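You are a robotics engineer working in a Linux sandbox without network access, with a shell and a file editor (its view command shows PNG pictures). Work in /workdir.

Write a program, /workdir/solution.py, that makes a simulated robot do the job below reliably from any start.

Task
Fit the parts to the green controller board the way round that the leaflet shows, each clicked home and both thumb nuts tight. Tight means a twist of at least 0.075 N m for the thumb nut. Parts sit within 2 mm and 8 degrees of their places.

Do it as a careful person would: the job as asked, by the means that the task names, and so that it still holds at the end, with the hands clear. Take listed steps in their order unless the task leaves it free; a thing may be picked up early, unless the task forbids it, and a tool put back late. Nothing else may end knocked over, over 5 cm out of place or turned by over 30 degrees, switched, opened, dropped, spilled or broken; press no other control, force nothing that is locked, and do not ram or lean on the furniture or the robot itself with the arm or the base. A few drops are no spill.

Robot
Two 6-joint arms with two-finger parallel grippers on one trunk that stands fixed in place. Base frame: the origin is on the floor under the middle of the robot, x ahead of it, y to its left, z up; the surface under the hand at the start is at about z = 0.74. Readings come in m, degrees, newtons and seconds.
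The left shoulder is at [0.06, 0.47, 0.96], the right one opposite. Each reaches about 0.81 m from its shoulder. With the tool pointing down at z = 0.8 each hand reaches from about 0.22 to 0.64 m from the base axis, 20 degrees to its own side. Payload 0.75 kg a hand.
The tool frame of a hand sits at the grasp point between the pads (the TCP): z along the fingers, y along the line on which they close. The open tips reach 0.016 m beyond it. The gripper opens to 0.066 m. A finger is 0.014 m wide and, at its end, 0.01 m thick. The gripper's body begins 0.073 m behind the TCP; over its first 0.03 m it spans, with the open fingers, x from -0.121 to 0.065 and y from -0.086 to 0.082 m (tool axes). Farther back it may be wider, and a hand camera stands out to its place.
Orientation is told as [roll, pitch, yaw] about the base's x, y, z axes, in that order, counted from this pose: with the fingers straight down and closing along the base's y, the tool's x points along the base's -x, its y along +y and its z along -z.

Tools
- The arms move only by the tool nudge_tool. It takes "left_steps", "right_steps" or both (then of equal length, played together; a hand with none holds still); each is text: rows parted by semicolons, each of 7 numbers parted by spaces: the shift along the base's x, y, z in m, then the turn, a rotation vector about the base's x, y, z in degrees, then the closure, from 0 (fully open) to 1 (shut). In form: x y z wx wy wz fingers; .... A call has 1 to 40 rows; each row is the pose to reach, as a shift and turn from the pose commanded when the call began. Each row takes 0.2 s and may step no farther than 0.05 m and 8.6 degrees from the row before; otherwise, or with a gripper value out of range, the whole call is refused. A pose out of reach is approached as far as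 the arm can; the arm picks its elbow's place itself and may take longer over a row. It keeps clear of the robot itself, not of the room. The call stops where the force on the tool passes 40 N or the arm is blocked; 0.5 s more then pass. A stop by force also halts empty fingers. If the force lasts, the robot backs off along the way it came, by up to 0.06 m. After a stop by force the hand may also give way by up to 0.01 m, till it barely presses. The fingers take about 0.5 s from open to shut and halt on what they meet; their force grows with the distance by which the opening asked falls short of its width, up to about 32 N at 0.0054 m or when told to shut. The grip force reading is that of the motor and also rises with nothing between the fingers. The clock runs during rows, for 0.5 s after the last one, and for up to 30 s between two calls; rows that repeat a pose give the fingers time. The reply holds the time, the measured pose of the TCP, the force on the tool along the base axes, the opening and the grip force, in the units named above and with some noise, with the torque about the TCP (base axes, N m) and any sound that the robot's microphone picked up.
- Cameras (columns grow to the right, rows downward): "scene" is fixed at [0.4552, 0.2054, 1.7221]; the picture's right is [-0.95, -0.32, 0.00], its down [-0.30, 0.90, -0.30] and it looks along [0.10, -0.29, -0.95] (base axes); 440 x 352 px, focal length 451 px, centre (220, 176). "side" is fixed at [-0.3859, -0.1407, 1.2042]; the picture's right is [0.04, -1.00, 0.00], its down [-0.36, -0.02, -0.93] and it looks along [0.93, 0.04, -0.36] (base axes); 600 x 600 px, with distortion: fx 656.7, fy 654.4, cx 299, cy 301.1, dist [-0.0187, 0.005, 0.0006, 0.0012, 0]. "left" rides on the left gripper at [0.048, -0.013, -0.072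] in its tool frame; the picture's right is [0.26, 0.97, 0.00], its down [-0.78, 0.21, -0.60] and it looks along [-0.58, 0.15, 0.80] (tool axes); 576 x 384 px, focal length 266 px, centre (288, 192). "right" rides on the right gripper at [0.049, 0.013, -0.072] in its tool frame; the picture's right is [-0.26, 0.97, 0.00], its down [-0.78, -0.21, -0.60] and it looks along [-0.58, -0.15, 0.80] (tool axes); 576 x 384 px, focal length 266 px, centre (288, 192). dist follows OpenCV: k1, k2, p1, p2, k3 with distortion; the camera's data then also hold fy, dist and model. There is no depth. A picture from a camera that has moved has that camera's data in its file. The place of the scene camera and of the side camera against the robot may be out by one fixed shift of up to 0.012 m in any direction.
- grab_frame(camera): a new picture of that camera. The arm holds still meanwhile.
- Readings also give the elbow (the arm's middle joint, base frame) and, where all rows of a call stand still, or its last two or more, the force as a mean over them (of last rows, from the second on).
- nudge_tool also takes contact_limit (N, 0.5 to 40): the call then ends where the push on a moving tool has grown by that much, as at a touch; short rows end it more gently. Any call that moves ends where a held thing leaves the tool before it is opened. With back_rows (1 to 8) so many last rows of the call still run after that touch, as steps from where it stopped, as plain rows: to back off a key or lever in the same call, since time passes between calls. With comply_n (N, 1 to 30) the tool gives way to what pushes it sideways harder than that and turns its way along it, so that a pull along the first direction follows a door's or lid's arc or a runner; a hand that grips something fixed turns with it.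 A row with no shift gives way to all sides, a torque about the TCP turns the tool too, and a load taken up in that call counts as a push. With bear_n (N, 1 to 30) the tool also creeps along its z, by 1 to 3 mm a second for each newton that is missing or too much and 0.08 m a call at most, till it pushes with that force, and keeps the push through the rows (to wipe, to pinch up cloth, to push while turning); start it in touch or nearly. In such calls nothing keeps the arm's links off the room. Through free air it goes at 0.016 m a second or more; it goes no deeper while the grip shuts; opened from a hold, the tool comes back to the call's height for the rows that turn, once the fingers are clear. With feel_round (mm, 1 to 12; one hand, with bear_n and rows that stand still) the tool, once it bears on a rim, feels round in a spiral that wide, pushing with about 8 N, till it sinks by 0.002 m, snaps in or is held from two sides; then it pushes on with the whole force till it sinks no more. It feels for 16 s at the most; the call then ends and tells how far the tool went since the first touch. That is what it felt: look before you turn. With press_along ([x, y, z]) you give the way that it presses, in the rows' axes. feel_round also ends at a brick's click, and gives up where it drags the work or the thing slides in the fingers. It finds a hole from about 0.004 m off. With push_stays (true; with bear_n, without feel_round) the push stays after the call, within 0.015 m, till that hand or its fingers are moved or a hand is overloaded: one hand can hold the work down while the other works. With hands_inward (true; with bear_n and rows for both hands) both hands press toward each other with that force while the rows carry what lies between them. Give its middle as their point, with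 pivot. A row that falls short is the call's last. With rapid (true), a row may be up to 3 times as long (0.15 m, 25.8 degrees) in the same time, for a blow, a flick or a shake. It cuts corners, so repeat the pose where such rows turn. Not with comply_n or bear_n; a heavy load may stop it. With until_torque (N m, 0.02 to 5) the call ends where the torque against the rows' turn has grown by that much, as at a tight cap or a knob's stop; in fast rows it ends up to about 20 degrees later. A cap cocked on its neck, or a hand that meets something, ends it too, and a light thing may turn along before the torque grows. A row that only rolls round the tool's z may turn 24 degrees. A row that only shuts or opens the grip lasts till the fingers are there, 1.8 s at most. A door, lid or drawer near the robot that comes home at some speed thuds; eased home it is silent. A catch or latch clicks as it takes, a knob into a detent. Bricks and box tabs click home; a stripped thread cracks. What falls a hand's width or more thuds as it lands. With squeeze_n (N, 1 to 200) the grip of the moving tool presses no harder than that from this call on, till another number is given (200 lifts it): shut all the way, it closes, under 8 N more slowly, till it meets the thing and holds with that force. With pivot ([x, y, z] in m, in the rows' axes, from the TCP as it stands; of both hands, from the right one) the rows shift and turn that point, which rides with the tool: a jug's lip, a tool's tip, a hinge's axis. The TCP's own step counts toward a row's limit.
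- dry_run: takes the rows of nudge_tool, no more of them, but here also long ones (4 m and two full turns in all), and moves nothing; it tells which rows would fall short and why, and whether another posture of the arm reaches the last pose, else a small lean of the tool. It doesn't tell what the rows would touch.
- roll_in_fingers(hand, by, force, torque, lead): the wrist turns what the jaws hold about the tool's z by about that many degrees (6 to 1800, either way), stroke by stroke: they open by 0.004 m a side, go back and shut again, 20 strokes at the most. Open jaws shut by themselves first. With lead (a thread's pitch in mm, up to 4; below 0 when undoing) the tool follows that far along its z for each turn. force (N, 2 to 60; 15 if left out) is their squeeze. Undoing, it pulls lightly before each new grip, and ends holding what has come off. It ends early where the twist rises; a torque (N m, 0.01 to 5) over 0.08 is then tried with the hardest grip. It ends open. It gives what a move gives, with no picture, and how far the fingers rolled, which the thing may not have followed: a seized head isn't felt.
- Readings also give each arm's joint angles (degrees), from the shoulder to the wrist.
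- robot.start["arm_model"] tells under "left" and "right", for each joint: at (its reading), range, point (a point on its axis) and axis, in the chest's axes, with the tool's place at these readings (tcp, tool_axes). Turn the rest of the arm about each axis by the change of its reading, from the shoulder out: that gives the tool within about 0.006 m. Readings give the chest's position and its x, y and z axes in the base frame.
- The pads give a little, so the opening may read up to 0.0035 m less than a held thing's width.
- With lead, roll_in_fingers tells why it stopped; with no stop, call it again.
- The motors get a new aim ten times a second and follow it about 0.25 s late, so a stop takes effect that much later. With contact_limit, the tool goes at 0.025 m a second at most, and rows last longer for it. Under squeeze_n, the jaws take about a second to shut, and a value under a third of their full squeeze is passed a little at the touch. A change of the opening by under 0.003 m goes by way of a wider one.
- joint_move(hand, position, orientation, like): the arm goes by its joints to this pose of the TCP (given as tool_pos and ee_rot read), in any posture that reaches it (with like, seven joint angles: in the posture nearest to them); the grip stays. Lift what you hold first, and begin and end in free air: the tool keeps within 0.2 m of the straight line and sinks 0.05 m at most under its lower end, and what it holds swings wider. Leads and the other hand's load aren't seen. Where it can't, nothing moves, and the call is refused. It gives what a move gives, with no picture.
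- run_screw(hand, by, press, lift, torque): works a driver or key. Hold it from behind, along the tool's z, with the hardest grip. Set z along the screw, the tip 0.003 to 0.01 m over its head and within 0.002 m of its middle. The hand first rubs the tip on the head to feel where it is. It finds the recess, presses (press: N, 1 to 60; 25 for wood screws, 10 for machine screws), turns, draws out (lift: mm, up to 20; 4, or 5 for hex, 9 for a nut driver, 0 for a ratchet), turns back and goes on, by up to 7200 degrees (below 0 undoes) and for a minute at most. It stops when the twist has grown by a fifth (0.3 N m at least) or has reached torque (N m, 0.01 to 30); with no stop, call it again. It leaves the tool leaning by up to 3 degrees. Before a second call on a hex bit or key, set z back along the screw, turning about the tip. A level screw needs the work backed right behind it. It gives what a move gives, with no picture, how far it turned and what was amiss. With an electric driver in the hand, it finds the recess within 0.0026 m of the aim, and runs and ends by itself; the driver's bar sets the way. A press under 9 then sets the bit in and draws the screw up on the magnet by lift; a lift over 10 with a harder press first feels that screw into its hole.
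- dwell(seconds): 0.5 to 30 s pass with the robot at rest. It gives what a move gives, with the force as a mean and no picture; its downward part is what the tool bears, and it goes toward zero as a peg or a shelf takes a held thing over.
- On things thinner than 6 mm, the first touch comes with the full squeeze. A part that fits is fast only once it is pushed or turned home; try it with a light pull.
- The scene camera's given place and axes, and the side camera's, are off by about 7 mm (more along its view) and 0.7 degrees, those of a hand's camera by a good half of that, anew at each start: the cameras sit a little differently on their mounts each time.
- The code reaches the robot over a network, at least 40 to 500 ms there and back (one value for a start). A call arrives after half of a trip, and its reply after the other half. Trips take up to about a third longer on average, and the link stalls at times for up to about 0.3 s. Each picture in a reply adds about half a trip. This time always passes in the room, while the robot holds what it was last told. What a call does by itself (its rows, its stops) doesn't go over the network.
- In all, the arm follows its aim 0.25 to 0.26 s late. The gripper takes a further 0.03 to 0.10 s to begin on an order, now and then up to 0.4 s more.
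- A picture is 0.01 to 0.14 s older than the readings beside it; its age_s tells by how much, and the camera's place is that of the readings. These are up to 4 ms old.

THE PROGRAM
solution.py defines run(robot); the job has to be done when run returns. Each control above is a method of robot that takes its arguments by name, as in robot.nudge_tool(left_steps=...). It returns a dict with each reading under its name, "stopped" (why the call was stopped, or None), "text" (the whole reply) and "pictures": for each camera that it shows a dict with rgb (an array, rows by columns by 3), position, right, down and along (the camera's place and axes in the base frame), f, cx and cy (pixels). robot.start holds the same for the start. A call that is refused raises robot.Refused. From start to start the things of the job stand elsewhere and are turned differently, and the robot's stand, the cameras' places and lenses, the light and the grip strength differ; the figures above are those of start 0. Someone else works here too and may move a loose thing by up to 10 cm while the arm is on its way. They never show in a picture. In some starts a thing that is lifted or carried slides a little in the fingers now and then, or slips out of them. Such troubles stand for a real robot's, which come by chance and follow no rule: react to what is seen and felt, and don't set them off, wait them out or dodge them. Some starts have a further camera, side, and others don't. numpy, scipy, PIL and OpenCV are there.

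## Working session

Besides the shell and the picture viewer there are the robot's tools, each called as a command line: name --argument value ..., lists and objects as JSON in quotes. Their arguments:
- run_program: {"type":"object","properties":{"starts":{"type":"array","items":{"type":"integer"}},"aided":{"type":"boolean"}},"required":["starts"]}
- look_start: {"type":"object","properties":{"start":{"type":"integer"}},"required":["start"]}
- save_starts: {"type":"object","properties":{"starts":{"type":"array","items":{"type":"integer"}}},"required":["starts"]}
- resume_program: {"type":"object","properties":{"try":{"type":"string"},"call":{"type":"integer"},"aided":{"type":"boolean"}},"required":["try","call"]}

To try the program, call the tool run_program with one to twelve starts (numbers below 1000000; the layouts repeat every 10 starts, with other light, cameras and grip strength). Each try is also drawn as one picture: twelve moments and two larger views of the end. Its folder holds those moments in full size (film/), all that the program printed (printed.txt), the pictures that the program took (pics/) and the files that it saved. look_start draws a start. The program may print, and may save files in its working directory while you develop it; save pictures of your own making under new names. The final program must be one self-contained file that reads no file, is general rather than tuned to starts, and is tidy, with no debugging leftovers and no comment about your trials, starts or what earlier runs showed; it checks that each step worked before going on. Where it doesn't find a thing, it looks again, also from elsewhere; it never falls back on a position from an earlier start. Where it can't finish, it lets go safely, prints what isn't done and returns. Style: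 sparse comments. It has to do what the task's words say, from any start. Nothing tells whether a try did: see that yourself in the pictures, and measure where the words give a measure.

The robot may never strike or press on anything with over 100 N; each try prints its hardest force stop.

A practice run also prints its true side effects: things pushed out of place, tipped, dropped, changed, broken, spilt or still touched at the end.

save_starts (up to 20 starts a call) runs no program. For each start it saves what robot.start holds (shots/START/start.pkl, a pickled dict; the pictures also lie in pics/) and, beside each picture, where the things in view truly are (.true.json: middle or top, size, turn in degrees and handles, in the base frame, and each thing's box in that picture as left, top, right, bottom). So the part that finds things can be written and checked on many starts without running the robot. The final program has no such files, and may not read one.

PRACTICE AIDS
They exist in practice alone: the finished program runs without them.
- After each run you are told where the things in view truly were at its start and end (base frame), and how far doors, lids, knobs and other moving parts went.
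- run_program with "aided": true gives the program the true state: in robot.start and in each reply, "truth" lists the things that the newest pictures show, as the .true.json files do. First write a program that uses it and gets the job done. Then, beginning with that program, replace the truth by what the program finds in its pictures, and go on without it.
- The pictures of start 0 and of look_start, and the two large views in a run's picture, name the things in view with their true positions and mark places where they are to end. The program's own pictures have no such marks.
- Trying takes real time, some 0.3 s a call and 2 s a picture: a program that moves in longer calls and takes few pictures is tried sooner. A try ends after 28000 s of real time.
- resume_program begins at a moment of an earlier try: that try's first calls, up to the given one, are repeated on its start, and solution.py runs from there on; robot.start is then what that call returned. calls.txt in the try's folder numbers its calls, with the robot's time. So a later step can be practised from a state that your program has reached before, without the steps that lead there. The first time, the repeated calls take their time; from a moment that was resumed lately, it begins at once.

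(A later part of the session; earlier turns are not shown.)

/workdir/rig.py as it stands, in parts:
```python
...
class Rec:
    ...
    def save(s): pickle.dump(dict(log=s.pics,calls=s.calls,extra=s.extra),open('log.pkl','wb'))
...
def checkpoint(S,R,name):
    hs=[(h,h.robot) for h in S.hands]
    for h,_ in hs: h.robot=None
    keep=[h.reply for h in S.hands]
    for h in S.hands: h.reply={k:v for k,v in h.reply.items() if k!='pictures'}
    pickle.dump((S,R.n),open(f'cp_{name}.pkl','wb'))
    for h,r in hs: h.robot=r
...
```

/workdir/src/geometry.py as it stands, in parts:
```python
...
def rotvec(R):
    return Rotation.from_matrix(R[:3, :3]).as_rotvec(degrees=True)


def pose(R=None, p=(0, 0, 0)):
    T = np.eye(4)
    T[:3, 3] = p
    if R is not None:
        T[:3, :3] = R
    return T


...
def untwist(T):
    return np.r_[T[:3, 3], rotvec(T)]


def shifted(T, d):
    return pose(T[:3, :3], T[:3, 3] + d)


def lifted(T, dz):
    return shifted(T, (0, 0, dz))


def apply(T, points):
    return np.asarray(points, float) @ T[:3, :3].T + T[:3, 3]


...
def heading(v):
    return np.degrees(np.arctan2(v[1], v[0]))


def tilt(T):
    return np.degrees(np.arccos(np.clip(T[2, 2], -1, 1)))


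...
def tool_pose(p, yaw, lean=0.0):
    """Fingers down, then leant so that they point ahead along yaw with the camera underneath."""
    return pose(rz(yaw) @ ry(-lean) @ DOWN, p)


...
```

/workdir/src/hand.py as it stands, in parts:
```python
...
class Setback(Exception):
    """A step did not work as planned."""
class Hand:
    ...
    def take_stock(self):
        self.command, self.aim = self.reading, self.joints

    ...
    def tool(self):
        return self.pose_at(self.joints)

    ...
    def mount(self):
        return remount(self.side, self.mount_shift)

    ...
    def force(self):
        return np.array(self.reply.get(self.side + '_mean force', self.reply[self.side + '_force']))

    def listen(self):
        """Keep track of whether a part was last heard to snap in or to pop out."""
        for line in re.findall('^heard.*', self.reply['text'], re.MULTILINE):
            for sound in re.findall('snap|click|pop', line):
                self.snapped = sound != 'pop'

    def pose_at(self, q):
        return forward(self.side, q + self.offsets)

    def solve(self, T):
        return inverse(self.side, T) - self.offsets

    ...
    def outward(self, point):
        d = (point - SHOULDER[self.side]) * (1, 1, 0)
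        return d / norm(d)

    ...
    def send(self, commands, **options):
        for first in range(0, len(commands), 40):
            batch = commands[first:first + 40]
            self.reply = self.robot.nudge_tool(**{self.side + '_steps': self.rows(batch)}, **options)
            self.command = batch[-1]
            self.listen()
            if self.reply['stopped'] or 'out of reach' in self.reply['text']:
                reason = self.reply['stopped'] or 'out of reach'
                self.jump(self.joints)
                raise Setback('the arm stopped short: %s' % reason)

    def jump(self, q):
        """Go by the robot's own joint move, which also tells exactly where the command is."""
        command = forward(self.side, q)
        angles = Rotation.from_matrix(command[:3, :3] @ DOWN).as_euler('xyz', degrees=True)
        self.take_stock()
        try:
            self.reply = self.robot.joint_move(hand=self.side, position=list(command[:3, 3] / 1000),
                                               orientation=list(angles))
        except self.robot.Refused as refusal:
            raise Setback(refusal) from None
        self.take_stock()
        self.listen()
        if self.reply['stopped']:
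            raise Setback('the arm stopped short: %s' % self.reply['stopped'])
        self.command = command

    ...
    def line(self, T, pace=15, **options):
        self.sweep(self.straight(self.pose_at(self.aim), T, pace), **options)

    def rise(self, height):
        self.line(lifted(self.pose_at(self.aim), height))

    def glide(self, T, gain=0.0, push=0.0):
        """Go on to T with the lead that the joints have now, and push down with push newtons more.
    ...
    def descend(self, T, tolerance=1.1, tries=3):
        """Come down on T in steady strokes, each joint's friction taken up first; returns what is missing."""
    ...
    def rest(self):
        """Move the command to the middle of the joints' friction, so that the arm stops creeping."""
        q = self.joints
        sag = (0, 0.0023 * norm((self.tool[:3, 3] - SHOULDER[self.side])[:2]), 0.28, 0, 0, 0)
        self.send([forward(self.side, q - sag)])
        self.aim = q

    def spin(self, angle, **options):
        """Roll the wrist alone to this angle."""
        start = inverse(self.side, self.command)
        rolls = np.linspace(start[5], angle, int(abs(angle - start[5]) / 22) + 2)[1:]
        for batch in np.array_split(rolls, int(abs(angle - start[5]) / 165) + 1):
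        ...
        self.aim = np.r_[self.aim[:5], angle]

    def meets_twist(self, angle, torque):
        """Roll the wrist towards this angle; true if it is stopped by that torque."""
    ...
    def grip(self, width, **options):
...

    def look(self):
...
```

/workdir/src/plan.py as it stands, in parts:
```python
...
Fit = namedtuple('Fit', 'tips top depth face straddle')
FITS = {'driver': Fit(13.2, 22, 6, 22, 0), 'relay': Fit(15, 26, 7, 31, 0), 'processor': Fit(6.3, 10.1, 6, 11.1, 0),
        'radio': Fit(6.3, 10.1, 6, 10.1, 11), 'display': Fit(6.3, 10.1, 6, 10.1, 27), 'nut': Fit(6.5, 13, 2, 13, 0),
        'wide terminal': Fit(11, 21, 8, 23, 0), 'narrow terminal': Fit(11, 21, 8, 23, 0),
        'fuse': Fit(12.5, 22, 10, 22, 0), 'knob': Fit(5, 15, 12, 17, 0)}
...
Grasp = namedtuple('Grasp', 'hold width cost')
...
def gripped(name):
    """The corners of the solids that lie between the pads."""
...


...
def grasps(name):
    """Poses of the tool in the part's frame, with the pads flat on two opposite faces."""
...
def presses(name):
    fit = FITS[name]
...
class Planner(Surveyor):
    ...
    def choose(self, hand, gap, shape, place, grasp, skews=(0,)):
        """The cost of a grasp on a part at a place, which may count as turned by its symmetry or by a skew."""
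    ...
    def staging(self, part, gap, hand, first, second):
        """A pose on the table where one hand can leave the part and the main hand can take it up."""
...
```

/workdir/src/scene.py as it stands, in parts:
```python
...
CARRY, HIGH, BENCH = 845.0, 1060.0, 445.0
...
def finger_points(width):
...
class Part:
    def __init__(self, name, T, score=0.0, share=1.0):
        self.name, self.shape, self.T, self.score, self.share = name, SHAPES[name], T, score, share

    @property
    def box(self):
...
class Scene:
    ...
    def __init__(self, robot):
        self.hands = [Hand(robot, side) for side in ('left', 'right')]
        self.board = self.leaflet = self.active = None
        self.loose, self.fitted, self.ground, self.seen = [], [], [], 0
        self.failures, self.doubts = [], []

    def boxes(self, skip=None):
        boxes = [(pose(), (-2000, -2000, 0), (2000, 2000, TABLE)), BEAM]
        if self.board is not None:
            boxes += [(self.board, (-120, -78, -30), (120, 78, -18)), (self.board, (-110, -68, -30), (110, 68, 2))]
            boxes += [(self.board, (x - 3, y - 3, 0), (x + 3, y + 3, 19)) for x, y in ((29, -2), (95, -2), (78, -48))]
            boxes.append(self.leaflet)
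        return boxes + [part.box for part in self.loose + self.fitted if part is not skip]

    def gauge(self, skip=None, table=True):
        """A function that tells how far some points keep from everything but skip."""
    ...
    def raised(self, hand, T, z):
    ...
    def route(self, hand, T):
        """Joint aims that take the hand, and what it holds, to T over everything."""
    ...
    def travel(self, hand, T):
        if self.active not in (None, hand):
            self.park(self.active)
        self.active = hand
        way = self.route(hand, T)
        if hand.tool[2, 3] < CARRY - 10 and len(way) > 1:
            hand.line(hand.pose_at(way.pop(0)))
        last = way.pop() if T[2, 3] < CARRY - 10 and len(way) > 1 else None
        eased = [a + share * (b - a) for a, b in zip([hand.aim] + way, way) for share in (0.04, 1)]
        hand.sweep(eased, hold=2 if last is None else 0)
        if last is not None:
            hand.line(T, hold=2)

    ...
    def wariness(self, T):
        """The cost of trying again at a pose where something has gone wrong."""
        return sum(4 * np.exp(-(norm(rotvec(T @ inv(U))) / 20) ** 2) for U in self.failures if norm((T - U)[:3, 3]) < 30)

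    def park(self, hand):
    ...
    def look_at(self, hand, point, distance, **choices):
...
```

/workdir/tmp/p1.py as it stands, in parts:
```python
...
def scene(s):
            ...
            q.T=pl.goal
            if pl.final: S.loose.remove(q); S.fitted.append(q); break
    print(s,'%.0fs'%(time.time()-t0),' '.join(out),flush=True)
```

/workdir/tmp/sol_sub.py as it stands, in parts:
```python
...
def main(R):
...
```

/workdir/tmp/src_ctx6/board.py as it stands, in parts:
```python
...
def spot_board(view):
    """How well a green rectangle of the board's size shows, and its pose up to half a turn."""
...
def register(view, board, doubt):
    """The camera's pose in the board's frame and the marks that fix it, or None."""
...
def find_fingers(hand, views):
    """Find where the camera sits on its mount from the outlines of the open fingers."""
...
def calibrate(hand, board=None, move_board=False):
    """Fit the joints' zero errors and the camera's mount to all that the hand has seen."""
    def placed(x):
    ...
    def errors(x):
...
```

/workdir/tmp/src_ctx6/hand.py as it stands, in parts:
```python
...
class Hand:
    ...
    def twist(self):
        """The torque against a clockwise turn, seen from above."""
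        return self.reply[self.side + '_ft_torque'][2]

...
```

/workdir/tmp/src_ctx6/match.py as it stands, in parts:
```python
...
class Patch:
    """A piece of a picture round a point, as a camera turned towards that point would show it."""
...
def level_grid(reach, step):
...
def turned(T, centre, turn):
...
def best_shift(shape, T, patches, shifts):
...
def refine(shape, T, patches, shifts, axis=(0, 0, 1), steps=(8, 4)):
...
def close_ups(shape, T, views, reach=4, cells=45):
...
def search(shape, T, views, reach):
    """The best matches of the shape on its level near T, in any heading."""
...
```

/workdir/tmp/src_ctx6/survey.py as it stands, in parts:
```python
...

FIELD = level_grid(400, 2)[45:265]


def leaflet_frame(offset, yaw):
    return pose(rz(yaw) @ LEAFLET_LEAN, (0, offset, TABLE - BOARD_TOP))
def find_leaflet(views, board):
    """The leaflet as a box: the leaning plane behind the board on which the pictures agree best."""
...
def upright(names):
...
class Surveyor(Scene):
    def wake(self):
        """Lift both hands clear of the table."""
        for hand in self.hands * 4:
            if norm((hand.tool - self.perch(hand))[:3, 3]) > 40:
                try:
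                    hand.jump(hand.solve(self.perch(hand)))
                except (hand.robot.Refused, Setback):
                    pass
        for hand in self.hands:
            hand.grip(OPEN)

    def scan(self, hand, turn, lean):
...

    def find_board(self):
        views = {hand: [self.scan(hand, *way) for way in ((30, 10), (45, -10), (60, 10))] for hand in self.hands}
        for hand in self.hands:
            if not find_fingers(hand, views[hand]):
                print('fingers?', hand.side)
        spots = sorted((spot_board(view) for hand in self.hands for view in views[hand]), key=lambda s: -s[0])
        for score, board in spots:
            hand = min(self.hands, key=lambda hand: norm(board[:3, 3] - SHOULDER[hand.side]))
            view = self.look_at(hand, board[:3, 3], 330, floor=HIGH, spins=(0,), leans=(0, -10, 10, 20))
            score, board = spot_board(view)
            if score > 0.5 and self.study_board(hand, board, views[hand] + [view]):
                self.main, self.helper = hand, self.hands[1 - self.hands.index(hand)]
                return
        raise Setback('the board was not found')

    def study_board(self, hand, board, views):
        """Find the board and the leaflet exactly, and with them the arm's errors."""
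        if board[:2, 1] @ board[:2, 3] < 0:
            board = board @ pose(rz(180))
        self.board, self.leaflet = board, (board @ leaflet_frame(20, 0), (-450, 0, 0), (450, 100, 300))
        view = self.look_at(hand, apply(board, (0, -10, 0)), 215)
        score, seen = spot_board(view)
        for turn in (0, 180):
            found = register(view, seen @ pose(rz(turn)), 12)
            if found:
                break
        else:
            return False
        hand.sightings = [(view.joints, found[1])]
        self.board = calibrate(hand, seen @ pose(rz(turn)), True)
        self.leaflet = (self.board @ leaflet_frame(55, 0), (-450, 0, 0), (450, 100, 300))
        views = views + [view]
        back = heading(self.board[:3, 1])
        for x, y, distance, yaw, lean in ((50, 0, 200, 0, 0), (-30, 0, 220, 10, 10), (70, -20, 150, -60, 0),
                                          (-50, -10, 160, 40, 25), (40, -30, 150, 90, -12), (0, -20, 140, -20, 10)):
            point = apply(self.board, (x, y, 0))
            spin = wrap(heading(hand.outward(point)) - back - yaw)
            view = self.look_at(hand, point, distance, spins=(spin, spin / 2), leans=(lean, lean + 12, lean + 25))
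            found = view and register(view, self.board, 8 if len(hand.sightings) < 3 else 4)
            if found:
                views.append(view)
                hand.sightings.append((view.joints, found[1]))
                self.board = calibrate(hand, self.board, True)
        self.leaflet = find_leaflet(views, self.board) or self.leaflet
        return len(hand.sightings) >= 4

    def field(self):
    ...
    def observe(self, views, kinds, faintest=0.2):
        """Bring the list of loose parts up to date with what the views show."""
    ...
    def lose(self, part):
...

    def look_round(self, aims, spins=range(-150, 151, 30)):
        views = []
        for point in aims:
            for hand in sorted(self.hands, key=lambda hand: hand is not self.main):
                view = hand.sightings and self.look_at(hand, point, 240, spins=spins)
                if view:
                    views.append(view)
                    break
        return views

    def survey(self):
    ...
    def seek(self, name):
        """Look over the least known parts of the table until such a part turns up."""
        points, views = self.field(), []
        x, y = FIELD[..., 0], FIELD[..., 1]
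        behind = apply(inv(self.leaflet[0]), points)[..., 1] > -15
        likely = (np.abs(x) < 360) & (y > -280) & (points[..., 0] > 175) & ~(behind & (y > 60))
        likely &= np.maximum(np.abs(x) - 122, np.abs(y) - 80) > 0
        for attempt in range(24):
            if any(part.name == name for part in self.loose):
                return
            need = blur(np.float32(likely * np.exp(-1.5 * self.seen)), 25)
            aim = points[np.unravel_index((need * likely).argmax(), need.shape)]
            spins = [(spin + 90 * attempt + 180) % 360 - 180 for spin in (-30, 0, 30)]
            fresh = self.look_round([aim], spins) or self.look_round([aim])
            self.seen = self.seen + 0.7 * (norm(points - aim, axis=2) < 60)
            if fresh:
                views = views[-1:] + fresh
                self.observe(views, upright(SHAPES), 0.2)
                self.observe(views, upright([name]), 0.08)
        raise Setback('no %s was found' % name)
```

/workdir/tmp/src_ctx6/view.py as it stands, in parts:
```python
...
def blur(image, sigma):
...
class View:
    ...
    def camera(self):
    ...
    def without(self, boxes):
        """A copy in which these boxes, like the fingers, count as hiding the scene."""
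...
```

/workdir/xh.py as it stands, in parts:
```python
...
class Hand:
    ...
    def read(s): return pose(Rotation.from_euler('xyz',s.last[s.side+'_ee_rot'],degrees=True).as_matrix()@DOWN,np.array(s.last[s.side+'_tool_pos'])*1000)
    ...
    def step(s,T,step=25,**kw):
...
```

```bash
cd /workdir; cat > src/work.py <<'E'
from plan import *

# The leaflet's order, with each part's seat in the board's frame.
Step = namedtuple('Step', 'name x y z')
STEPS = [Step(*step) for step in (
    ('driver', -84, 47, 2.5), ('driver', -44, 47, 2.5), ('driver', -4, 47, 2.5), ('relay', 42, 47, 2.5),
    ('relay', 88, 47, 2.5), ('processor', -72, 2, 2.5), ('radio', -16, 2, 2.5), ('display', 62, -2, 2.5),
    ('nut', 29, -2, 17), ('nut', 95, -2, 17), ('wide terminal', -82, -48, 0), ('narrow terminal', -34, -48, 0),
    ('fuse', 18, -48, 0), ('knob', 78, -48, 7))]
TIGHT = 0.09  # N m


def note(*things):
    pass


def tag(text):
    pass


def found(match, shape):
    return match.share > 0.35 and match.score > 0.06 * shape.radius ** 2


def triangulated(shape, T, views):
    """The pose that suits all the views, the last of them most; they also tell the error in its height."""
    T = refine(shape, T, close_ups(shape, T, views), level_grid(3, 0.1), steps=(3,)).T
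    rows, wanted = [(0, 0, 1)], [0]
    for view, doubt in zip(views[::-1], (0.22, 0.35, 0.45)):
        sight = view.camera[:3, 3] - apply(T, shape.centre)
        seen = best_shift(shape, T, close_ups(shape, T, [view]), level_grid(4, 0.1)).T
        rows += list(np.c_[np.eye(2), -sight[:2] / sight[2]] / doubt)
        wanted += list((seen - T)[:2, 3] / doubt)
    return shifted(T, np.linalg.lstsq(np.array(rows), wanted, rcond=None)[0].clip(-3, 3))


def squared(held, grasp, shape):
    """A part's pose in the tool's frame once the pads have centred it and turned it parallel."""
    ideal = inv(grasp.hold)
    centre = apply(ideal, shape.centre)
    pitched = turned(ideal, centre, rotvec(held @ grasp.hold) * (0, 1, 0))
    return shifted(pitched, (apply(held, shape.centre) - centre) * (1, 0, 1))


def load_shift(hand, view):
    """How far the held part is from its assumed place, in the one direction that the camera can tell."""
    load = hand.load
    way = np.cross((0, 1, 0), load.centre - hand.mount[:3, 3])
    way /= norm(way)
    patch = Patch(view, hand.mount, load.centre, load.shape.radius + 7, load.shape.radius / 45)
    match = best_shift(load.shape, load.T, [patch], level_grid(5, 0.1) @ (way, (0, 0.3, 0), (0, 0, 0)))
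    note('  hand', match.score, match.share, (match.T - load.T)[:3, 3] @ way)
    return way * ((match.T - load.T)[:3, 3] @ way)


class Handler(Planner):
    """Picks parts up and puts them down."""

    def inspect(self, part):
        """Look at a loose part and its neighbours from close by."""
        hands = [hand for hand in self.hands if hand.sightings]
        hands.sort(key=lambda hand: max(norm(part.centre - SHOULDER[hand.side]), 650) + 30 * (hand is self.helper))
        tag('inspect ' + part.name)
        view = self.look_at(hands[0], part.centre, 135)
        if view is None:
            return []
        view = view.without([BEAM, self.leaflet])
        match = search(part.shape, part.T, [view], 10)[0]
        note('inspect', part.name, match.score, match.share, untwist(inv(part.T) @ match.T)[[0, 1, 5]])
        if found(match, part.shape):
            part.T, part.score, part.share = match
        else:
            self.doubt(part)
        self.observe([view], upright(SHAPES), 0.3)
        if part not in self.loose:
            raise Setback('the %s is not where it was' % part.name)
        return [view]

    def opening(self, part, T):
        """A width at which the fingers pass between a part and its neighbours."""
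        gap = self.gauge(part, table=False)
        least = 2 * np.abs(apply(inv(T) @ part.T, gripped(part.name))[:, 1]).max()

        def room(width):
            points = np.vstack([apply(lifted(T, height), finger_points(width)) for height in (0, 8)])
            return min(gap(points), (width - least) / 2, 6.5) - width / 1000

        return max(np.arange(min(least + 5, OPEN - 1), OPEN, 2), key=room)

    def sight(self, hand, part, views):
        """Check on a part that the hand is about to grip, and add the picture to the views of it."""
        view = hand.look().without([BEAM, self.leaflet])
        match = refine(part.shape, part.T, close_ups(part.shape, part.T, [view], 8), level_grid(6, 0.2))
        change = untwist(inv(part.T) @ match.T)
        note('  sight', match.score, match.share, change[[0, 1, 5]])
        if not found(match, part.shape) or norm(change[:2]) > 5.5 or abs(change[5]) > 9:
            self.doubt(part)
            raise Setback('the %s is not where it was' % part.name)
        views.append(view)
        return triangulated(part.shape, lifted(match.T, part.level - match.T[2, 3]), views)

    def pick(self, part, plan, views):
        hand, grasp = plan.hand, plan.grasp
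        hold = inv(part.T) @ plan.start @ grasp.hold
        views = [view for view in views if view.hand is hand]
        width = self.opening(part, part.T @ hold)
        tag('hover ' + part.name)
        self.trying = part.T @ hold
        self.travel(hand, lifted(part.T @ hold, 35), width)
        T = self.sight(hand, part, views)
        tag('down ' + part.name)
        error = hand.descend(T @ hold, 1.4)
        note('  down', error, T[2, 3] - part.level)
        if norm(error) > 3:
            raise Setback('the fingers did not get round the %s' % part.name)
        T = self.sight(hand, part, views)
        tag('shut ' + part.name)
        hand.grip(0)
        note('  width', hand.width - grasp.width, T[2, 3] - part.level)
        if not -2.8 < hand.width - grasp.width < (1 if plan.final else 12):
            hand.grip(width)
            raise Setback('the grip on the %s failed' % part.name)
        self.loose.remove(part)
        hand.load = Part(part.name, squared(inv(hand.tool) @ T @ hold @ inv(grasp.hold), grasp, part.shape))
        hand.load.T = shifted(hand.load.T, load_shift(hand, hand.look()))
        hand.line(hand.pose_at(self.raised(hand, hand.tool, CARRY)))

    def bring(self, hand, place, pushed=False):
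        """Carry the held part to well above a place and see whether it has slid; returns the view from there."""
        tag('carry')
        self.trying = place @ inv(hand.load.T)
        self.travel(hand, hand.pose_at(self.raised(hand, self.trying, CARRY)))
        tag('over ' + hand.load.name)
        view = hand.look()
        shift, down = load_shift(hand, view), -hand.tool[2, :3] * (1, 0, 1)
        if pushed and norm(shift) > 1.2:
            raise Setback('the %s was pushed out of place in the fingers' % hand.load.name)
        if norm(shift) > 0.6 and shift @ down > 0:
            slide = down * min(shift @ shift / (shift @ down), 6)
            shift = slide + shift * (1 - slide @ shift / (shift @ shift))
            note('SLID', norm(slide))
        hand.load.T = shifted(hand.load.T, shift)
        return view

    def release(self, hand, T, spare):
        part = Part(hand.load.name, T)
        hand.rest()
        hand.load = None
        hand.grip(hand.width + spare)
        return part

    def set_down(self, hand, place):
        tag('stage')
        self.bring(hand, place)
        note('  set down', hand.descend(lifted(place @ inv(hand.load.T), 1), 3))
        hand.glide(lifted(place @ inv(hand.load.T), -1.5))
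        self.loose.append(self.release(hand, place, 14))
        self.loose[-1].score = np.inf
        hand.rise(30)

    def put_back(self, hand):
        """Leave the held part on a free spot of the table."""
        part = Part(hand.load.name, hand.tool @ hand.load.T)
        held, next_time = Grasp(inv(hand.load.T), hand.width + 3, 0), min(grasps(part.name), key=cost_of)
        place = self.staging(part, self.gauge(), hand, held, next_time)[1]
        if place is None:
            raise Setback('there is no room to put the %s down' % part.name)
        self.set_down(hand, place)


class Fitter(Handler):
    """Fits parts to the board."""

    def seat_seen(self, view, seat):
        """A seat's pose as the board's print shows it from here."""
        marks = register(view, self.board, 2)
        local = seat if marks is None else view.camera @ inv(marks[0]) @ inv(self.board) @ seat
        note('  board', marks and len(marks[1][0]), untwist(inv(seat) @ local))
        return local if norm((local - seat)[:3, 3]) < 3 else seat

    def push(self, hand, T, force):
        """Push down towards T, harder step by step, until something snaps or the force is reached."""
        for more in (0, 5, 5, 5, 5, 5, 5):
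            if hand.snapped or hand.force[2] > force:
                break
            hand.glide(T, push=more)
            note('   ', more, (hand.tool - T)[:3, 3] @ self.board[:3, :3], hand.force[2], hand.snapped)

    def insert(self, hand, seat):
        """Bring the held part into its socket or onto its stud; after a miss, aim where that most likely lies."""
        name, fit = hand.load.name, FITS[hand.load.name]
        spots = level_grid(4, 0.25)
        odds = (1 + (norm(spots, axis=2) / 2) ** 2) ** -2.5
        for attempt in range(3 if name == 'nut' else 5):
            place = self.seat_seen(self.bring(hand, seat, attempt > 0), seat)
            T = place @ inv(hand.load.T)
            aside = spots[np.unravel_index(blur(odds, 4).argmax(), odds.shape)]
            aim, hand.snapped = shifted(T, aside), False
            note('  over', hand.descend(lifted(aim, fit.depth + 1.5)), aside)
            tag('push ' + name)
            hand.glide(lifted(aim, fit.depth - 3), 0.4)
            note('    in', (hand.tool - T)[:3, 3] @ self.board[:3, :3], hand.force[2])
            self.push(hand, aim, 9 if name == 'nut' else 18)
            off = (hand.tool - T)[:3, 3]
            if self.on_thread(hand) if name == 'nut' else hand.snapped or off[2] < fit.depth - 4 + (name in MODULES) - 2 * (name == 'relay'):
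                return self.release(hand, place, 8)
            note('MISS')
            odds *= 1 - 0.85 * (norm((spots - off)[..., :2], axis=2) < 1.3)
            hand.rest()
            hand.line(lifted(aim, 30))
        raise Setback('the %s did not go in' % name)

    def on_thread(self, hand):
        """Give the nut a first turn and try it with a light pull."""
        start = hand.tool[2, 3]
        hand.spin(min(hand.aim[5] + 100, self.spin_room(hand, hand.aim)[1]))
        hand.rest()
        for _ in range(6):
            hand.rise(3)
            note('    pull', hand.tool[2, 3] - start, hand.force[2])
            if hand.tool[2, 3] - start > 2.5:
                return False
            if hand.force[2] < -13:
                return True
        return False

    def in_place(self, hand, part):
        """Whether the hand's camera shows the part on its seat."""
        tag('left ' + part.name)
        match = best_shift(part.shape, part.T, close_ups(part.shape, part.T, [hand.look()], 8), level_grid(6, 0.2))
        note('  placed', match.score / part.shape.radius ** 2, match.share, (inv(part.T) @ match.T)[:2, 3])
        return match.share > 0.25 and norm(match.T - part.T) < 4.5

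    def spin_room(self, hand, q):
        """The widest range of the wrist's roll in which the gripper keeps clear of everything."""
        gap, rolls = self.gauge(), np.arange(-150, 151, 10)
        runs = ndimage.label([self.room(gap, hand.pose_at(np.r_[q[:5], roll]), BODY) > 8 for roll in rolls])[0]
        if runs.astype(bool).sum() < 4:
            raise Setback('there is no room to turn the nut')
        return rolls[runs == np.bincount(runs)[1:].argmax() + 1][[0, -1]]

    def take_nut(self, hand, T, roll):
        """Let go of the nut, roll the wrist back and grip it anew."""
        hand.grip(25)
        hand.spin(roll)
        if norm((T - hand.tool)[:3, 3] * (0.9, 0.9, 1)) > 1.7:
            hand.line(lifted(T, 30))
            note('  centre', hand.descend(T))
            hand.rest()
        hand.grip(0)
        note('   grip', hand.width, (hand.tool - T)[:3, 3])
        if not 13 < hand.width < 18:
            raise Setback('the fingers missed the nut')

    def tighten(self, hand, nut):
        """Run the nut down stroke by stroke, until it stands up to more than the twist asked for."""
        tag('tighten')
        for lean in np.arange(0, 7, 1.5):
            T = tool_pose(apply(nut.T, (0, 0, 6 + lean / 6)), heading(hand.outward(nut.centre)), lean)
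            q = hand.solve(T @ pose(None, (0, 0, -13.6)))
            if q[2] > 42:
                break
        first, last = self.spin_room(hand, q)
        T = hand.pose_at(np.r_[q[:5], first]) @ pose(None, (-0.5, 0, 0))
        note('  strokes', lean, q, first, last)
        self.travel(hand, lifted(T, 30), 25)
        tight = False
        for _ in range(int(3300 / (last - first)) + 1):
            self.take_nut(hand, T, first)
            if nut.turned < 1790:
                hand.spin(last)
            else:
                tight = hand.meets_twist(last, TIGHT)
            nut.turned += last - first
            note('     ', nut.turned, tight, hand.aim[5], hand.reply[hand.side + '_ft_torque'][2])
            if tight and nut.turned > 2390:
                # A stop on torque turns the wrist back a little, so the last stroke is a plain one.
                hand.rest()
                self.take_nut(hand, T, first)
                hand.spin(min(first + 150, last))
                break
            if tight:
                hand.rest()
        hand.grip(25)
        hand.rise(30)
        return tight

    def press(self, hand, part):
        """Press a part home with the fingertips."""
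        tag('press ' + part.name)
        gap = self.gauge()
        choice = min((self.choose(hand, gap, part.shape, part.T, grasp) for grasp in presses(part.name)),
                     key=lambda choice: choice.cost + choice.grasp.cost)
        if choice.cost == np.inf:
            raise Setback('there is no room to press the %s home' % part.name)
        T = self.trying = choice.place @ choice.grasp.hold
        self.travel(hand, lifted(T, 35), choice.grasp.width)
        hand.snapped = False
        note('  press', 180 - tilt(T), hand.descend(lifted(T, 5), 1.3))
        hand.glide(lifted(T, 1), 0.4)
        self.push(hand, T, 26)
        hand.line(lifted(T, 30))
        return hand.snapped

    def calibrate_helper(self):
        hand = self.helper
        tag('helper')
        x = 40 * np.sign(apply(inv(self.board), SHOULDER[hand.side])[0])
        board = None
        for spins in ((120, 150), (-30, 0, 30), (-120, -150), (-90, 90)):
            view = self.look_at(hand, apply(self.board, (x, -10, 0)), 200, spins=spins)
            if view is None:
                continue
            if board is None:
                seen = spot_board(view)[1]
                seen = seen if seen[:3, 0] @ self.board[:3, 0] > 0 else seen @ pose(rz(180))
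            marks = register(view, seen if board is None else board, 12 if board is None else 8)
            note('helper', marks and len(marks[1][0]))
            if marks:
                hand.sightings.append((view.joints, marks[1]))
                board = calibrate(hand, seen if board is None else board, True)
        if board is None:
            raise Setback('the second hand could not see the board')
        self.join_frames(board)

    def join_frames(self, board):
        """Find both waists' errors from where each arm sees the board."""
        def apart(turns):
            A, B = (turned(T, SHOULDER[hand.side], (0, 0, turn))
                    for T, hand, turn in zip((self.board, board), (self.main, self.helper), turns))
            return np.r_[untwist(inv(A) @ B)[[0, 1, 5]] / (2, 2, 0.3), turns / 2]

        turns = least_squares(apart, np.zeros(2)).x
        note('waists', turns, apart(turns)[:3] * (2, 2, 0.3))
        self.main.offsets[0] += turns[0]
        self.helper.offsets[0] += turns[1]
        change = turned(pose(), SHOULDER[self.main.side], (0, 0, turns[0]))
        self.board, self.leaflet = change @ self.board, (change @ self.leaflet[0], *self.leaflet[1:])
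        self.ground = [apply(change, (*point, 0))[:2] for point in self.ground]
        for part in self.loose + list(self.placed.values()):
            part.T = change @ part.T

    def fetch(self, step):
        """Move a loose part one stage on: to a better spot on the table, or onto its seat."""
        seat = self.board @ pose(None, step[1:])
        plan, part = min(((self.plan(part, seat), part) for part in self.seek(step.name)),
                         key=lambda pair: pair[0].cost + 6 * self.doubted(pair[1]))
        if plan.hand is self.helper and not self.helper.sightings:
            return self.calibrate_helper()
        views = self.inspect(part)
        plan = self.plan(part, seat)
        note('plan', step.name, plan.hand.side, plan.final, plan.cost, 180 - tilt(plan.grasp.hold), part.centre)
        if plan.cost == np.inf:
            self.doubt(part)
            raise Setback('the %s is out of reach' % step.name)
        if not plan.hand.sightings:
            return self.calibrate_helper()
        self.pick(part, plan, views)
        if not plan.final:
            return self.set_down(plan.hand, plan.goal)
        self.placed[step] = self.insert(plan.hand, plan.goal)
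        plan.hand.rise(30)
        self.placed[step].home = plan.hand.snapped and step.name != 'nut'
        if not self.in_place(plan.hand, self.placed[step]) and not self.placed[step].home:
            note('ASTRAY')

    def fit(self, step):
        for _ in range(12):
            try:
                part = self.placed.get(step)
                if part is None:
                    self.fetch(step)
                elif not part.home:
                    part.home = (self.tighten if step.name == 'nut' else self.press)(self.main, part)
            except Setback as setback:
                note('SETBACK', setback)
                self.recover()
            if step in self.placed and self.placed[step].home:
                return

    def recover(self):
        """After a setback, get the hand up and empty."""
        hand = self.active
        self.failures.append(self.trying)
        tag('recover')
        if hand.load:
            hand.grip(0)
            if hand.width < 6:
                note('LOST')
                hand.load, self.seen = None, self.seen * 0
        elif hand.width < 22 and hand.closure == 1:
            hand.grip(hand.width + 9)
        if hand.tool[2, 3] < CARRY - 10:
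            hand.rest()
            hand.line(hand.pose_at(self.raised(hand, hand.tool, CARRY)))
        if hand.load:
            self.put_back(hand)
E
```

```text
(no output)
```

```bash
cd /workdir; python - <<'E'
def sub(path,a,b,n=1):
    s=open(path).read(); assert s.count(a)>=1,(path,a); open(path,'w').write(s.replace(a,b,n))
w='src/work.py'
sub(w,"hand.snapped or off[2] < fit.depth - 4 + (name in MODULES) - 2 * (name == 'relay'):","hand.snapped or off[2] < 2.5:")
sub(w,"""        views.append(view)
        return triangulated(part.shape, lifted(match.T, part.level - match.T[2, 3]), views)""","""        part.T = match.T
        views.append(view)
        return triangulated(part.shape, part.T, views)""")
sub(w,"""        self.trying = part.T @ hold
        self.travel(hand, lifted(part.T @ hold, 35), width)
""","""        hand.grip(width)
        self.travel(hand, lifted(part.T @ hold, 35))
""")
sub(w,"part.level","TABLE",2)
sub(w,"""        self.trying = place @ inv(hand.load.T)
        self.travel(hand, hand.pose_at(self.raised(hand, self.trying, CARRY)))""","""        self.travel(hand, hand.pose_at(self.raised(hand, place @ inv(hand.load.T), CARRY)))""")
sub(w,"""        self.travel(hand, lifted(T, 30), 25)
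""","""        hand.grip(25)
        self.travel(hand, lifted(T, 30))
""")
sub(w,"""        T = self.trying = choice.place @ choice.grasp.hold
        self.travel(hand, lifted(T, 35), choice.grasp.width)
""","""        T = choice.place @ choice.grasp.hold
        self.travel(hand, lifted(T, 35))
        hand.grip(choice.grasp.width)
""")
sub(w,"self.loose + list(self.placed.values())","self.loose + self.fitted")
sub(w,"nut.turned < 1790","nut.turned < 1190")
sub(w,"""        if plan.cost == np.inf:
            self.doubt(part)
""","""        if plan.cost == np.inf:
            self.doubts.append(copy(part))
""")
s=open(w).read(); s=s[:s.index("    def fit(self, step):")]+'''    def free_hand(self):
        """Get the working hand up and empty, whatever it was doing."""
        hand = self.active
        if hand is None:
            return
        tag('free')
        if hand.load:
            hand.grip(0)
            if hand.width < 6:
                note('LOST')
                hand.load, self.seen = None, 0 * self.seen
        elif hand.closure == 1 and hand.width > 6:
            hand.grip(hand.width + 9)
        if hand.tool[2, 3] < CARRY - 10:
            hand.line(hand.pose_at(self.raised(hand, hand.tool, CARRY)))
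        if hand.load:
            self.put_back(hand)

    def done(self, step):
        return step in self.placed and self.placed[step].home

    def fit(self, step):
        """Work on one step until it is done or has gone wrong too often."""
        self.failures, self.doubts = [], []
        note('STEP', STEPS.index(step), step.name)
        for _ in range(10):
            try:
                self.free_hand()
                part = self.placed.get(step)
                if part is None:
                    self.fetch(step)
                else:
                    part.home = (self.tighten if step.name == 'nut' else self.press)(self.main, part)
            except Exception as setback:
                note('SETBACK', setback)
                self.failures.append(self.trying)
            if self.done(step):
                return

    def withdraw(self):
        for _ in range(4):
            try:
                self.free_hand()
                if self.active:
                    self.park(self.active)
                return
            except Setback as setback:
                note('SETBACK', setback)
                self.failures.append(self.trying)
        print('The hand could not be cleared.')

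    def work(self):
        self.wake()
        self.find_board()
        note(self.main.side, self.main.offsets, self.main.mount_shift, self.board[:3, 3], heading(self.board[:3, 0]))
        tag('survey')
        self.survey()
        note(' '.join('%s:%d' % (p.name[:3], p.score) for p in self.loose))
        display = next(step for step in STEPS if step.name == 'display')
        for step in STEPS * 2:
            if not self.done(step) and (step.name != 'nut' or self.done(display)):
                self.fit(step)


def run(robot):
    fitter = Fitter(robot)
    try:
        fitter.work()
    except Setback as setback:
        print('Stopped: %s.' % setback)
    finally:
        fitter.withdraw()
    missing = ['%s at (%d, %d)' % step[:3] for step in STEPS if not fitter.done(step)]
    print('Not done: %s.' % ', '.join(missing) if missing else 'All parts are home and both nuts are tight.')
'''
open(w,'w').write(s)

s='src/scene.py'
sub(s,"""        self.loose, self.fitted, self.ground, self.seen = [], [], [], 0
        self.failures, self.doubts = [], []
""","""        self.loose, self.placed, self.ground, self.seen = [], {}, [], 0
        self.trying, self.failures, self.doubts = pose(), [], []

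    @property
    def fitted(self):
        return list(self.placed.values())
""")
sub(s,"""self.T, self.score, self.share = name, SHAPES[name], T, score, share
""","""self.T, self.score, self.share = name, SHAPES[name], T, score, share
        self.home, self.turned = False, 0
""")
sub(s,"""        self.active = hand
        way = self.route(hand, T)""","""        self.active, self.trying = hand, T
        way = self.route(hand, T)""")
sub(s,"if norm((T - U)[:3, 3]) < 30)","if norm((T - U)[:2, 3]) < 40)")

v='src/survey.py'
sub(v,"""    def look_round(self""","""    def doubt(self, part):
        \"\"\"Forget a part that a closer look did not bear out, and be wary of finding it there again.\"\"\"
        self.doubts.append(part)
        self.lose(part)

    def doubted(self, part):
        return sum(other.name == part.name and norm(other.centre - part.centre) < 15 for other in self.doubts)

    def look_round(self""")
sub(v,"""until such a part turns up.""","""until parts of this kind turn up; returns them.""")
sub(v,"""            if any(part.name == name for part in self.loose):
                return
""","""            parts = [part for part in self.loose if part.name == name and self.doubted(part) <= 1 + attempt // 6]
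            if parts:
                return [part for part in parts if part.score >= 0.4 * max(map(score_of, parts))]
""")
h='src/hand.py'
sub(h,"""            self.reply = self.robot.nudge_tool(**{self.side + '_steps': self.rows(batch)}, **options)
            self.command = batch[-1]
            self.listen()
""","""            self.call('nudge_tool', **{self.side + '_steps': self.rows(batch)}, **options)
            self.command = batch[-1]
""")
sub(h,"""        try:
            self.reply = self.robot.joint_move(hand=self.side, position=list(command[:3, 3] / 1000),
                                               orientation=list(angles))
        except self.robot.Refused as refusal:
            raise Setback(refusal) from None
        self.take_stock()
        self.listen()
""","""        self.call('joint_move', hand=self.side, position=list(command[:3, 3] / 1000), orientation=list(angles))
        self.take_stock()
""")
sub(h,"""    def listen(self):
        \"\"\"Keep track of whether a part was last heard to snap in or to pop out.\"\"\"
""","""    def call(self, control, **arguments):
        \"\"\"Use a control, and keep track of whether a part was last heard to snap in or to pop out.\"\"\"
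        try:
            self.reply = getattr(self.robot, control)(**arguments)
        except self.robot.Refused as refusal:
            raise Setback(refusal) from None
""")
sub(v,"except (hand.robot.Refused, Setback):","except Setback:")
E
cat > solution.py <<'E'
import sys; sys.path.insert(0,'/workdir')
from rig import *
import work
def run(robot): drive(robot,work)
E
cat >> rig.py <<'E'
def drive(robot,work,subset=None):
    R=Rec(robot); f=open('notes.txt','w'); box={}
    def note(*a):
        print(R.n,*map(fmt,a),file=f,flush=True)
        if a[0]=='SETBACK' and not isinstance(a[1],work.Setback): print(R.n,'CRASH',traceback.format_exc().replace('\n',' / ')[-700:],file=f,flush=True)
        S=box['S']
        if a[0]=='STEP':
            R.extra.update(board=S.board,main=S.main.side); checkpoint(S,R,a[1])
    def tag(t): R.tag=t
    work.note=note; work.tag=tag
    init=work.Fitter.__init__
    def made(S,robot): init(S,robot); box['S']=S; R.hands={h.side:h for h in S.hands}
    work.Fitter.__init__=made
    if subset is not None:
        fit=work.Fitter.fit
        work.Fitter.fit=lambda S,step: fit(S,step) if work.STEPS.index(step) in subset else None
    try: work.run(R)
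    finally:
        note('END',R.last['clock'],time.process_time()); R.save()
E
cat > tmp/sum.py <<'E'
"""compact per-run summary"""
import sys,glob
for d in sorted(glob.glob(f'/workdir/runs/{sys.argv[1]}*')):
    out=[]; side='?'
    for l in open(d+'/notes.txt'):
        w=l.split()
        if len(w)<2: continue
        if w[1]=='STEP': out.append('|'+w[2])
        elif w[1]=='plan' and 'False' in w: out.append('stage'+'H'*(side not in w))
        elif w[1] in('left','right') and not out: side=w[1]
        elif w[1]=='SETBACK': out.append('!%s(%s)'%(w[0],' '.join(w[2:]).replace('the ','').replace('is not where it was','gone')[:60]))
        elif w[1] in('MISS','WIDTH','NOT','LOST','ASTRAY','CRASH'): out.append(w[1]+w[0])
        elif w[1]=='SLID': out.append('s%.1f'%float(w[2]))
        elif w[1]=='press': out.append('press')
        elif w[1]=='centre': out.append('c')
        elif w[1]=='END': out.append('END %s calls %ss cpu %s'%(w[0],w[2],w[3]))
    print(d.split('/')[-1],side,' '.join(out))
E
cd src; python -c "import work"; cd ..; sed -i 's/S.fitted.append(q)/S.placed[len(S.placed)]=q/; s/762.5/762.0/; s/,12.6)/,17)/g' tmp/p1.py; sed -i "s/^class R: start=\(.*\)/class R:\n    start=\1\n    def dry_run(**k): R.dry+=1; return {'text':''}\n    dry=0/; s/' '.join(out),flush/' '.join(out),R.dry,flush/" tmp/p1.py; python tmp/p1.py 3 6 5
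```

```text
3 15s dri:0.4/6 dri:2.1/24 L>dri:10.3/0 dri:0.3/0 rel:0.5/3 R>rel:9.3/-36 rel:0.4/0 R>pro:20.6/42 @[651. -75.] pro:0.4/0 rad:0.9/6 dis:0.4/0 nut:0.5/0 nut:0.8/0 wid:0.5/3 nar:0.3/0 fus:0.3/0 kno:1.4/-18 188
6 28s dri:5.1/36 R>dri:13.1/42 dri:2.1/24 L>dri:13.3/-30 dri:1.1/12 rel:0.4/-6 rel:0.6/-6 R>pro:8.2/6 pro:2.3/30 rad:1.1/-12 L>dis:15.5/36 dis:0.4/0 R>nut:7.2/18 nut:0.7/0 L>nut:12.1/3 nut:0.8/3 R>wid:7.7/12 wid:2.0/30 R>nar:7.1/18 nar:0.8/18 fus:0.5/-6 kno:0.5/3 251Traceback (most recent call last):
  File "/workdir/tmp/p1.py", line 25, in <module>
    c=[(S.plan(q,seat),q) for q in S.loose if q.name==name]
        ~~~~~~^^^^^^^^
  File "/workdir/src/plan.py", line 92, in plan
    gap, shape = self.gauge(part), part.shape
                 ~~~~~~~~~~^^^^^^
  File "/workdir/src/scene.py", line 56, in gauge
    frames, lows, highs = (np.array(column, float) for column in zip(*self.boxes(skip)[0 if table else 1:]))
                                                                 ~~~^^^^^^^^^^^^^^^^^^^^^^^^^^^^^^^^^^^^^^^
TypeError: 'NoneType' object is not iterable
```

```bash
cd /workdir; python - <<'E'
def sub(path,a,b,n=1):
    s=open(path).read(); assert s.count(a)>=1,(path,a); open(path,'w').write(s.replace(a,b,n))
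v='src/survey.py'
s=open(v).read()
a=s.index("    def find_board(self):"); b=s.index("        hand.sightings = [(view.joints")
s=s[:a]+'''    def find_board(self):
        views, unknown = {hand: [] for hand in self.hands}, self.hands
        for ways in SCANS:
            spots = []
            for hand in self.hands:
                views[hand] += [self.scan(hand, *way) for way in ways]
                spots += [spot_board(view) for view in views[hand][-len(ways):]]
            unknown = [hand for hand in unknown if not find_fingers(hand, views[hand])]
            if unknown and ways is SCANS[0]:
                continue
            for _, board in sorted(spots, key=lambda spot: -spot[0])[:4]:
                hand = min(self.hands, key=lambda hand: norm(board[:3, 3] - SHOULDER[hand.side]))
                try:
                    self.study_board(hand, board, views[hand])
                    self.main, self.helper = hand, self.hands[1 - self.hands.index(hand)]
                    return
                except Setback:
                    self.board, hand.sightings, hand.offsets = None, [], np.zeros(6)
        raise Setback('the board was not found')

    def study_board(self, hand, guess, views):
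        """Find the board and the leaflet exactly, and with them the arm's errors."""
        far = self.look_at(hand, guess[:3, 3], 330, floor=HIGH, spins=(0,), leans=(0, -10, 10, 20))
        score, board = spot_board(far) if far else (0, None)
        if score < 0.5:
            raise Setback('no board is there')
        if board[:2, 1] @ board[:2, 3] < 0:
            board = board @ pose(rz(180))
        self.board, self.leaflet = board, (board @ leaflet_frame(20, 0), (-450, 0, 0), (450, 100, 300))
        view = self.look_at(hand, apply(board, (0, -10, 0)), 215) or far
        score, seen = spot_board(view)
        for turn in (0, 180):
            found = register(view, seen @ pose(rz(turn)), 12)
            if found:
                break
        else:
            raise Setback('the print on the board was not made out')
'''+s[b:]
open(v,'w').write(s)
sub(v,"views = views + [view]\n","views = views + [far, view]\n")
sub(v,"""        self.leaflet = find_leaflet(views, self.board) or self.leaflet
        return len(hand.sightings) >= 4
""","""        if len(hand.sightings) < 4:
            raise Setback('the board was seen from too few sides')
        self.leaflet = find_leaflet(views, self.board) or self.leaflet
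""")
sub(v,"FIELD = level_grid(400, 2)[45:265]\n","""FIELD = level_grid(400, 2)[45:265]
# Inward turns and leans of a hand that looks for the board.
SCANS = [((30, 10), (45, -10), (60, 10)), ((60, -10), (45, 10), (30, -10)), ((35, 30), (55, 30), (75, 10))]
""")
E
cd src; python -c "import work"; cd ..; (while true; do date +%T; free -m | sed -n 2p; ps -eo rss,pcpu,cmd | grep -i python | grep -v grep | awk '{n++; r+=$1; c+=$2} END {print n, r/1024, c}'; sleep 120; done > tmp/mem.txt 2>&1 &)
```

```text
(no output)
```

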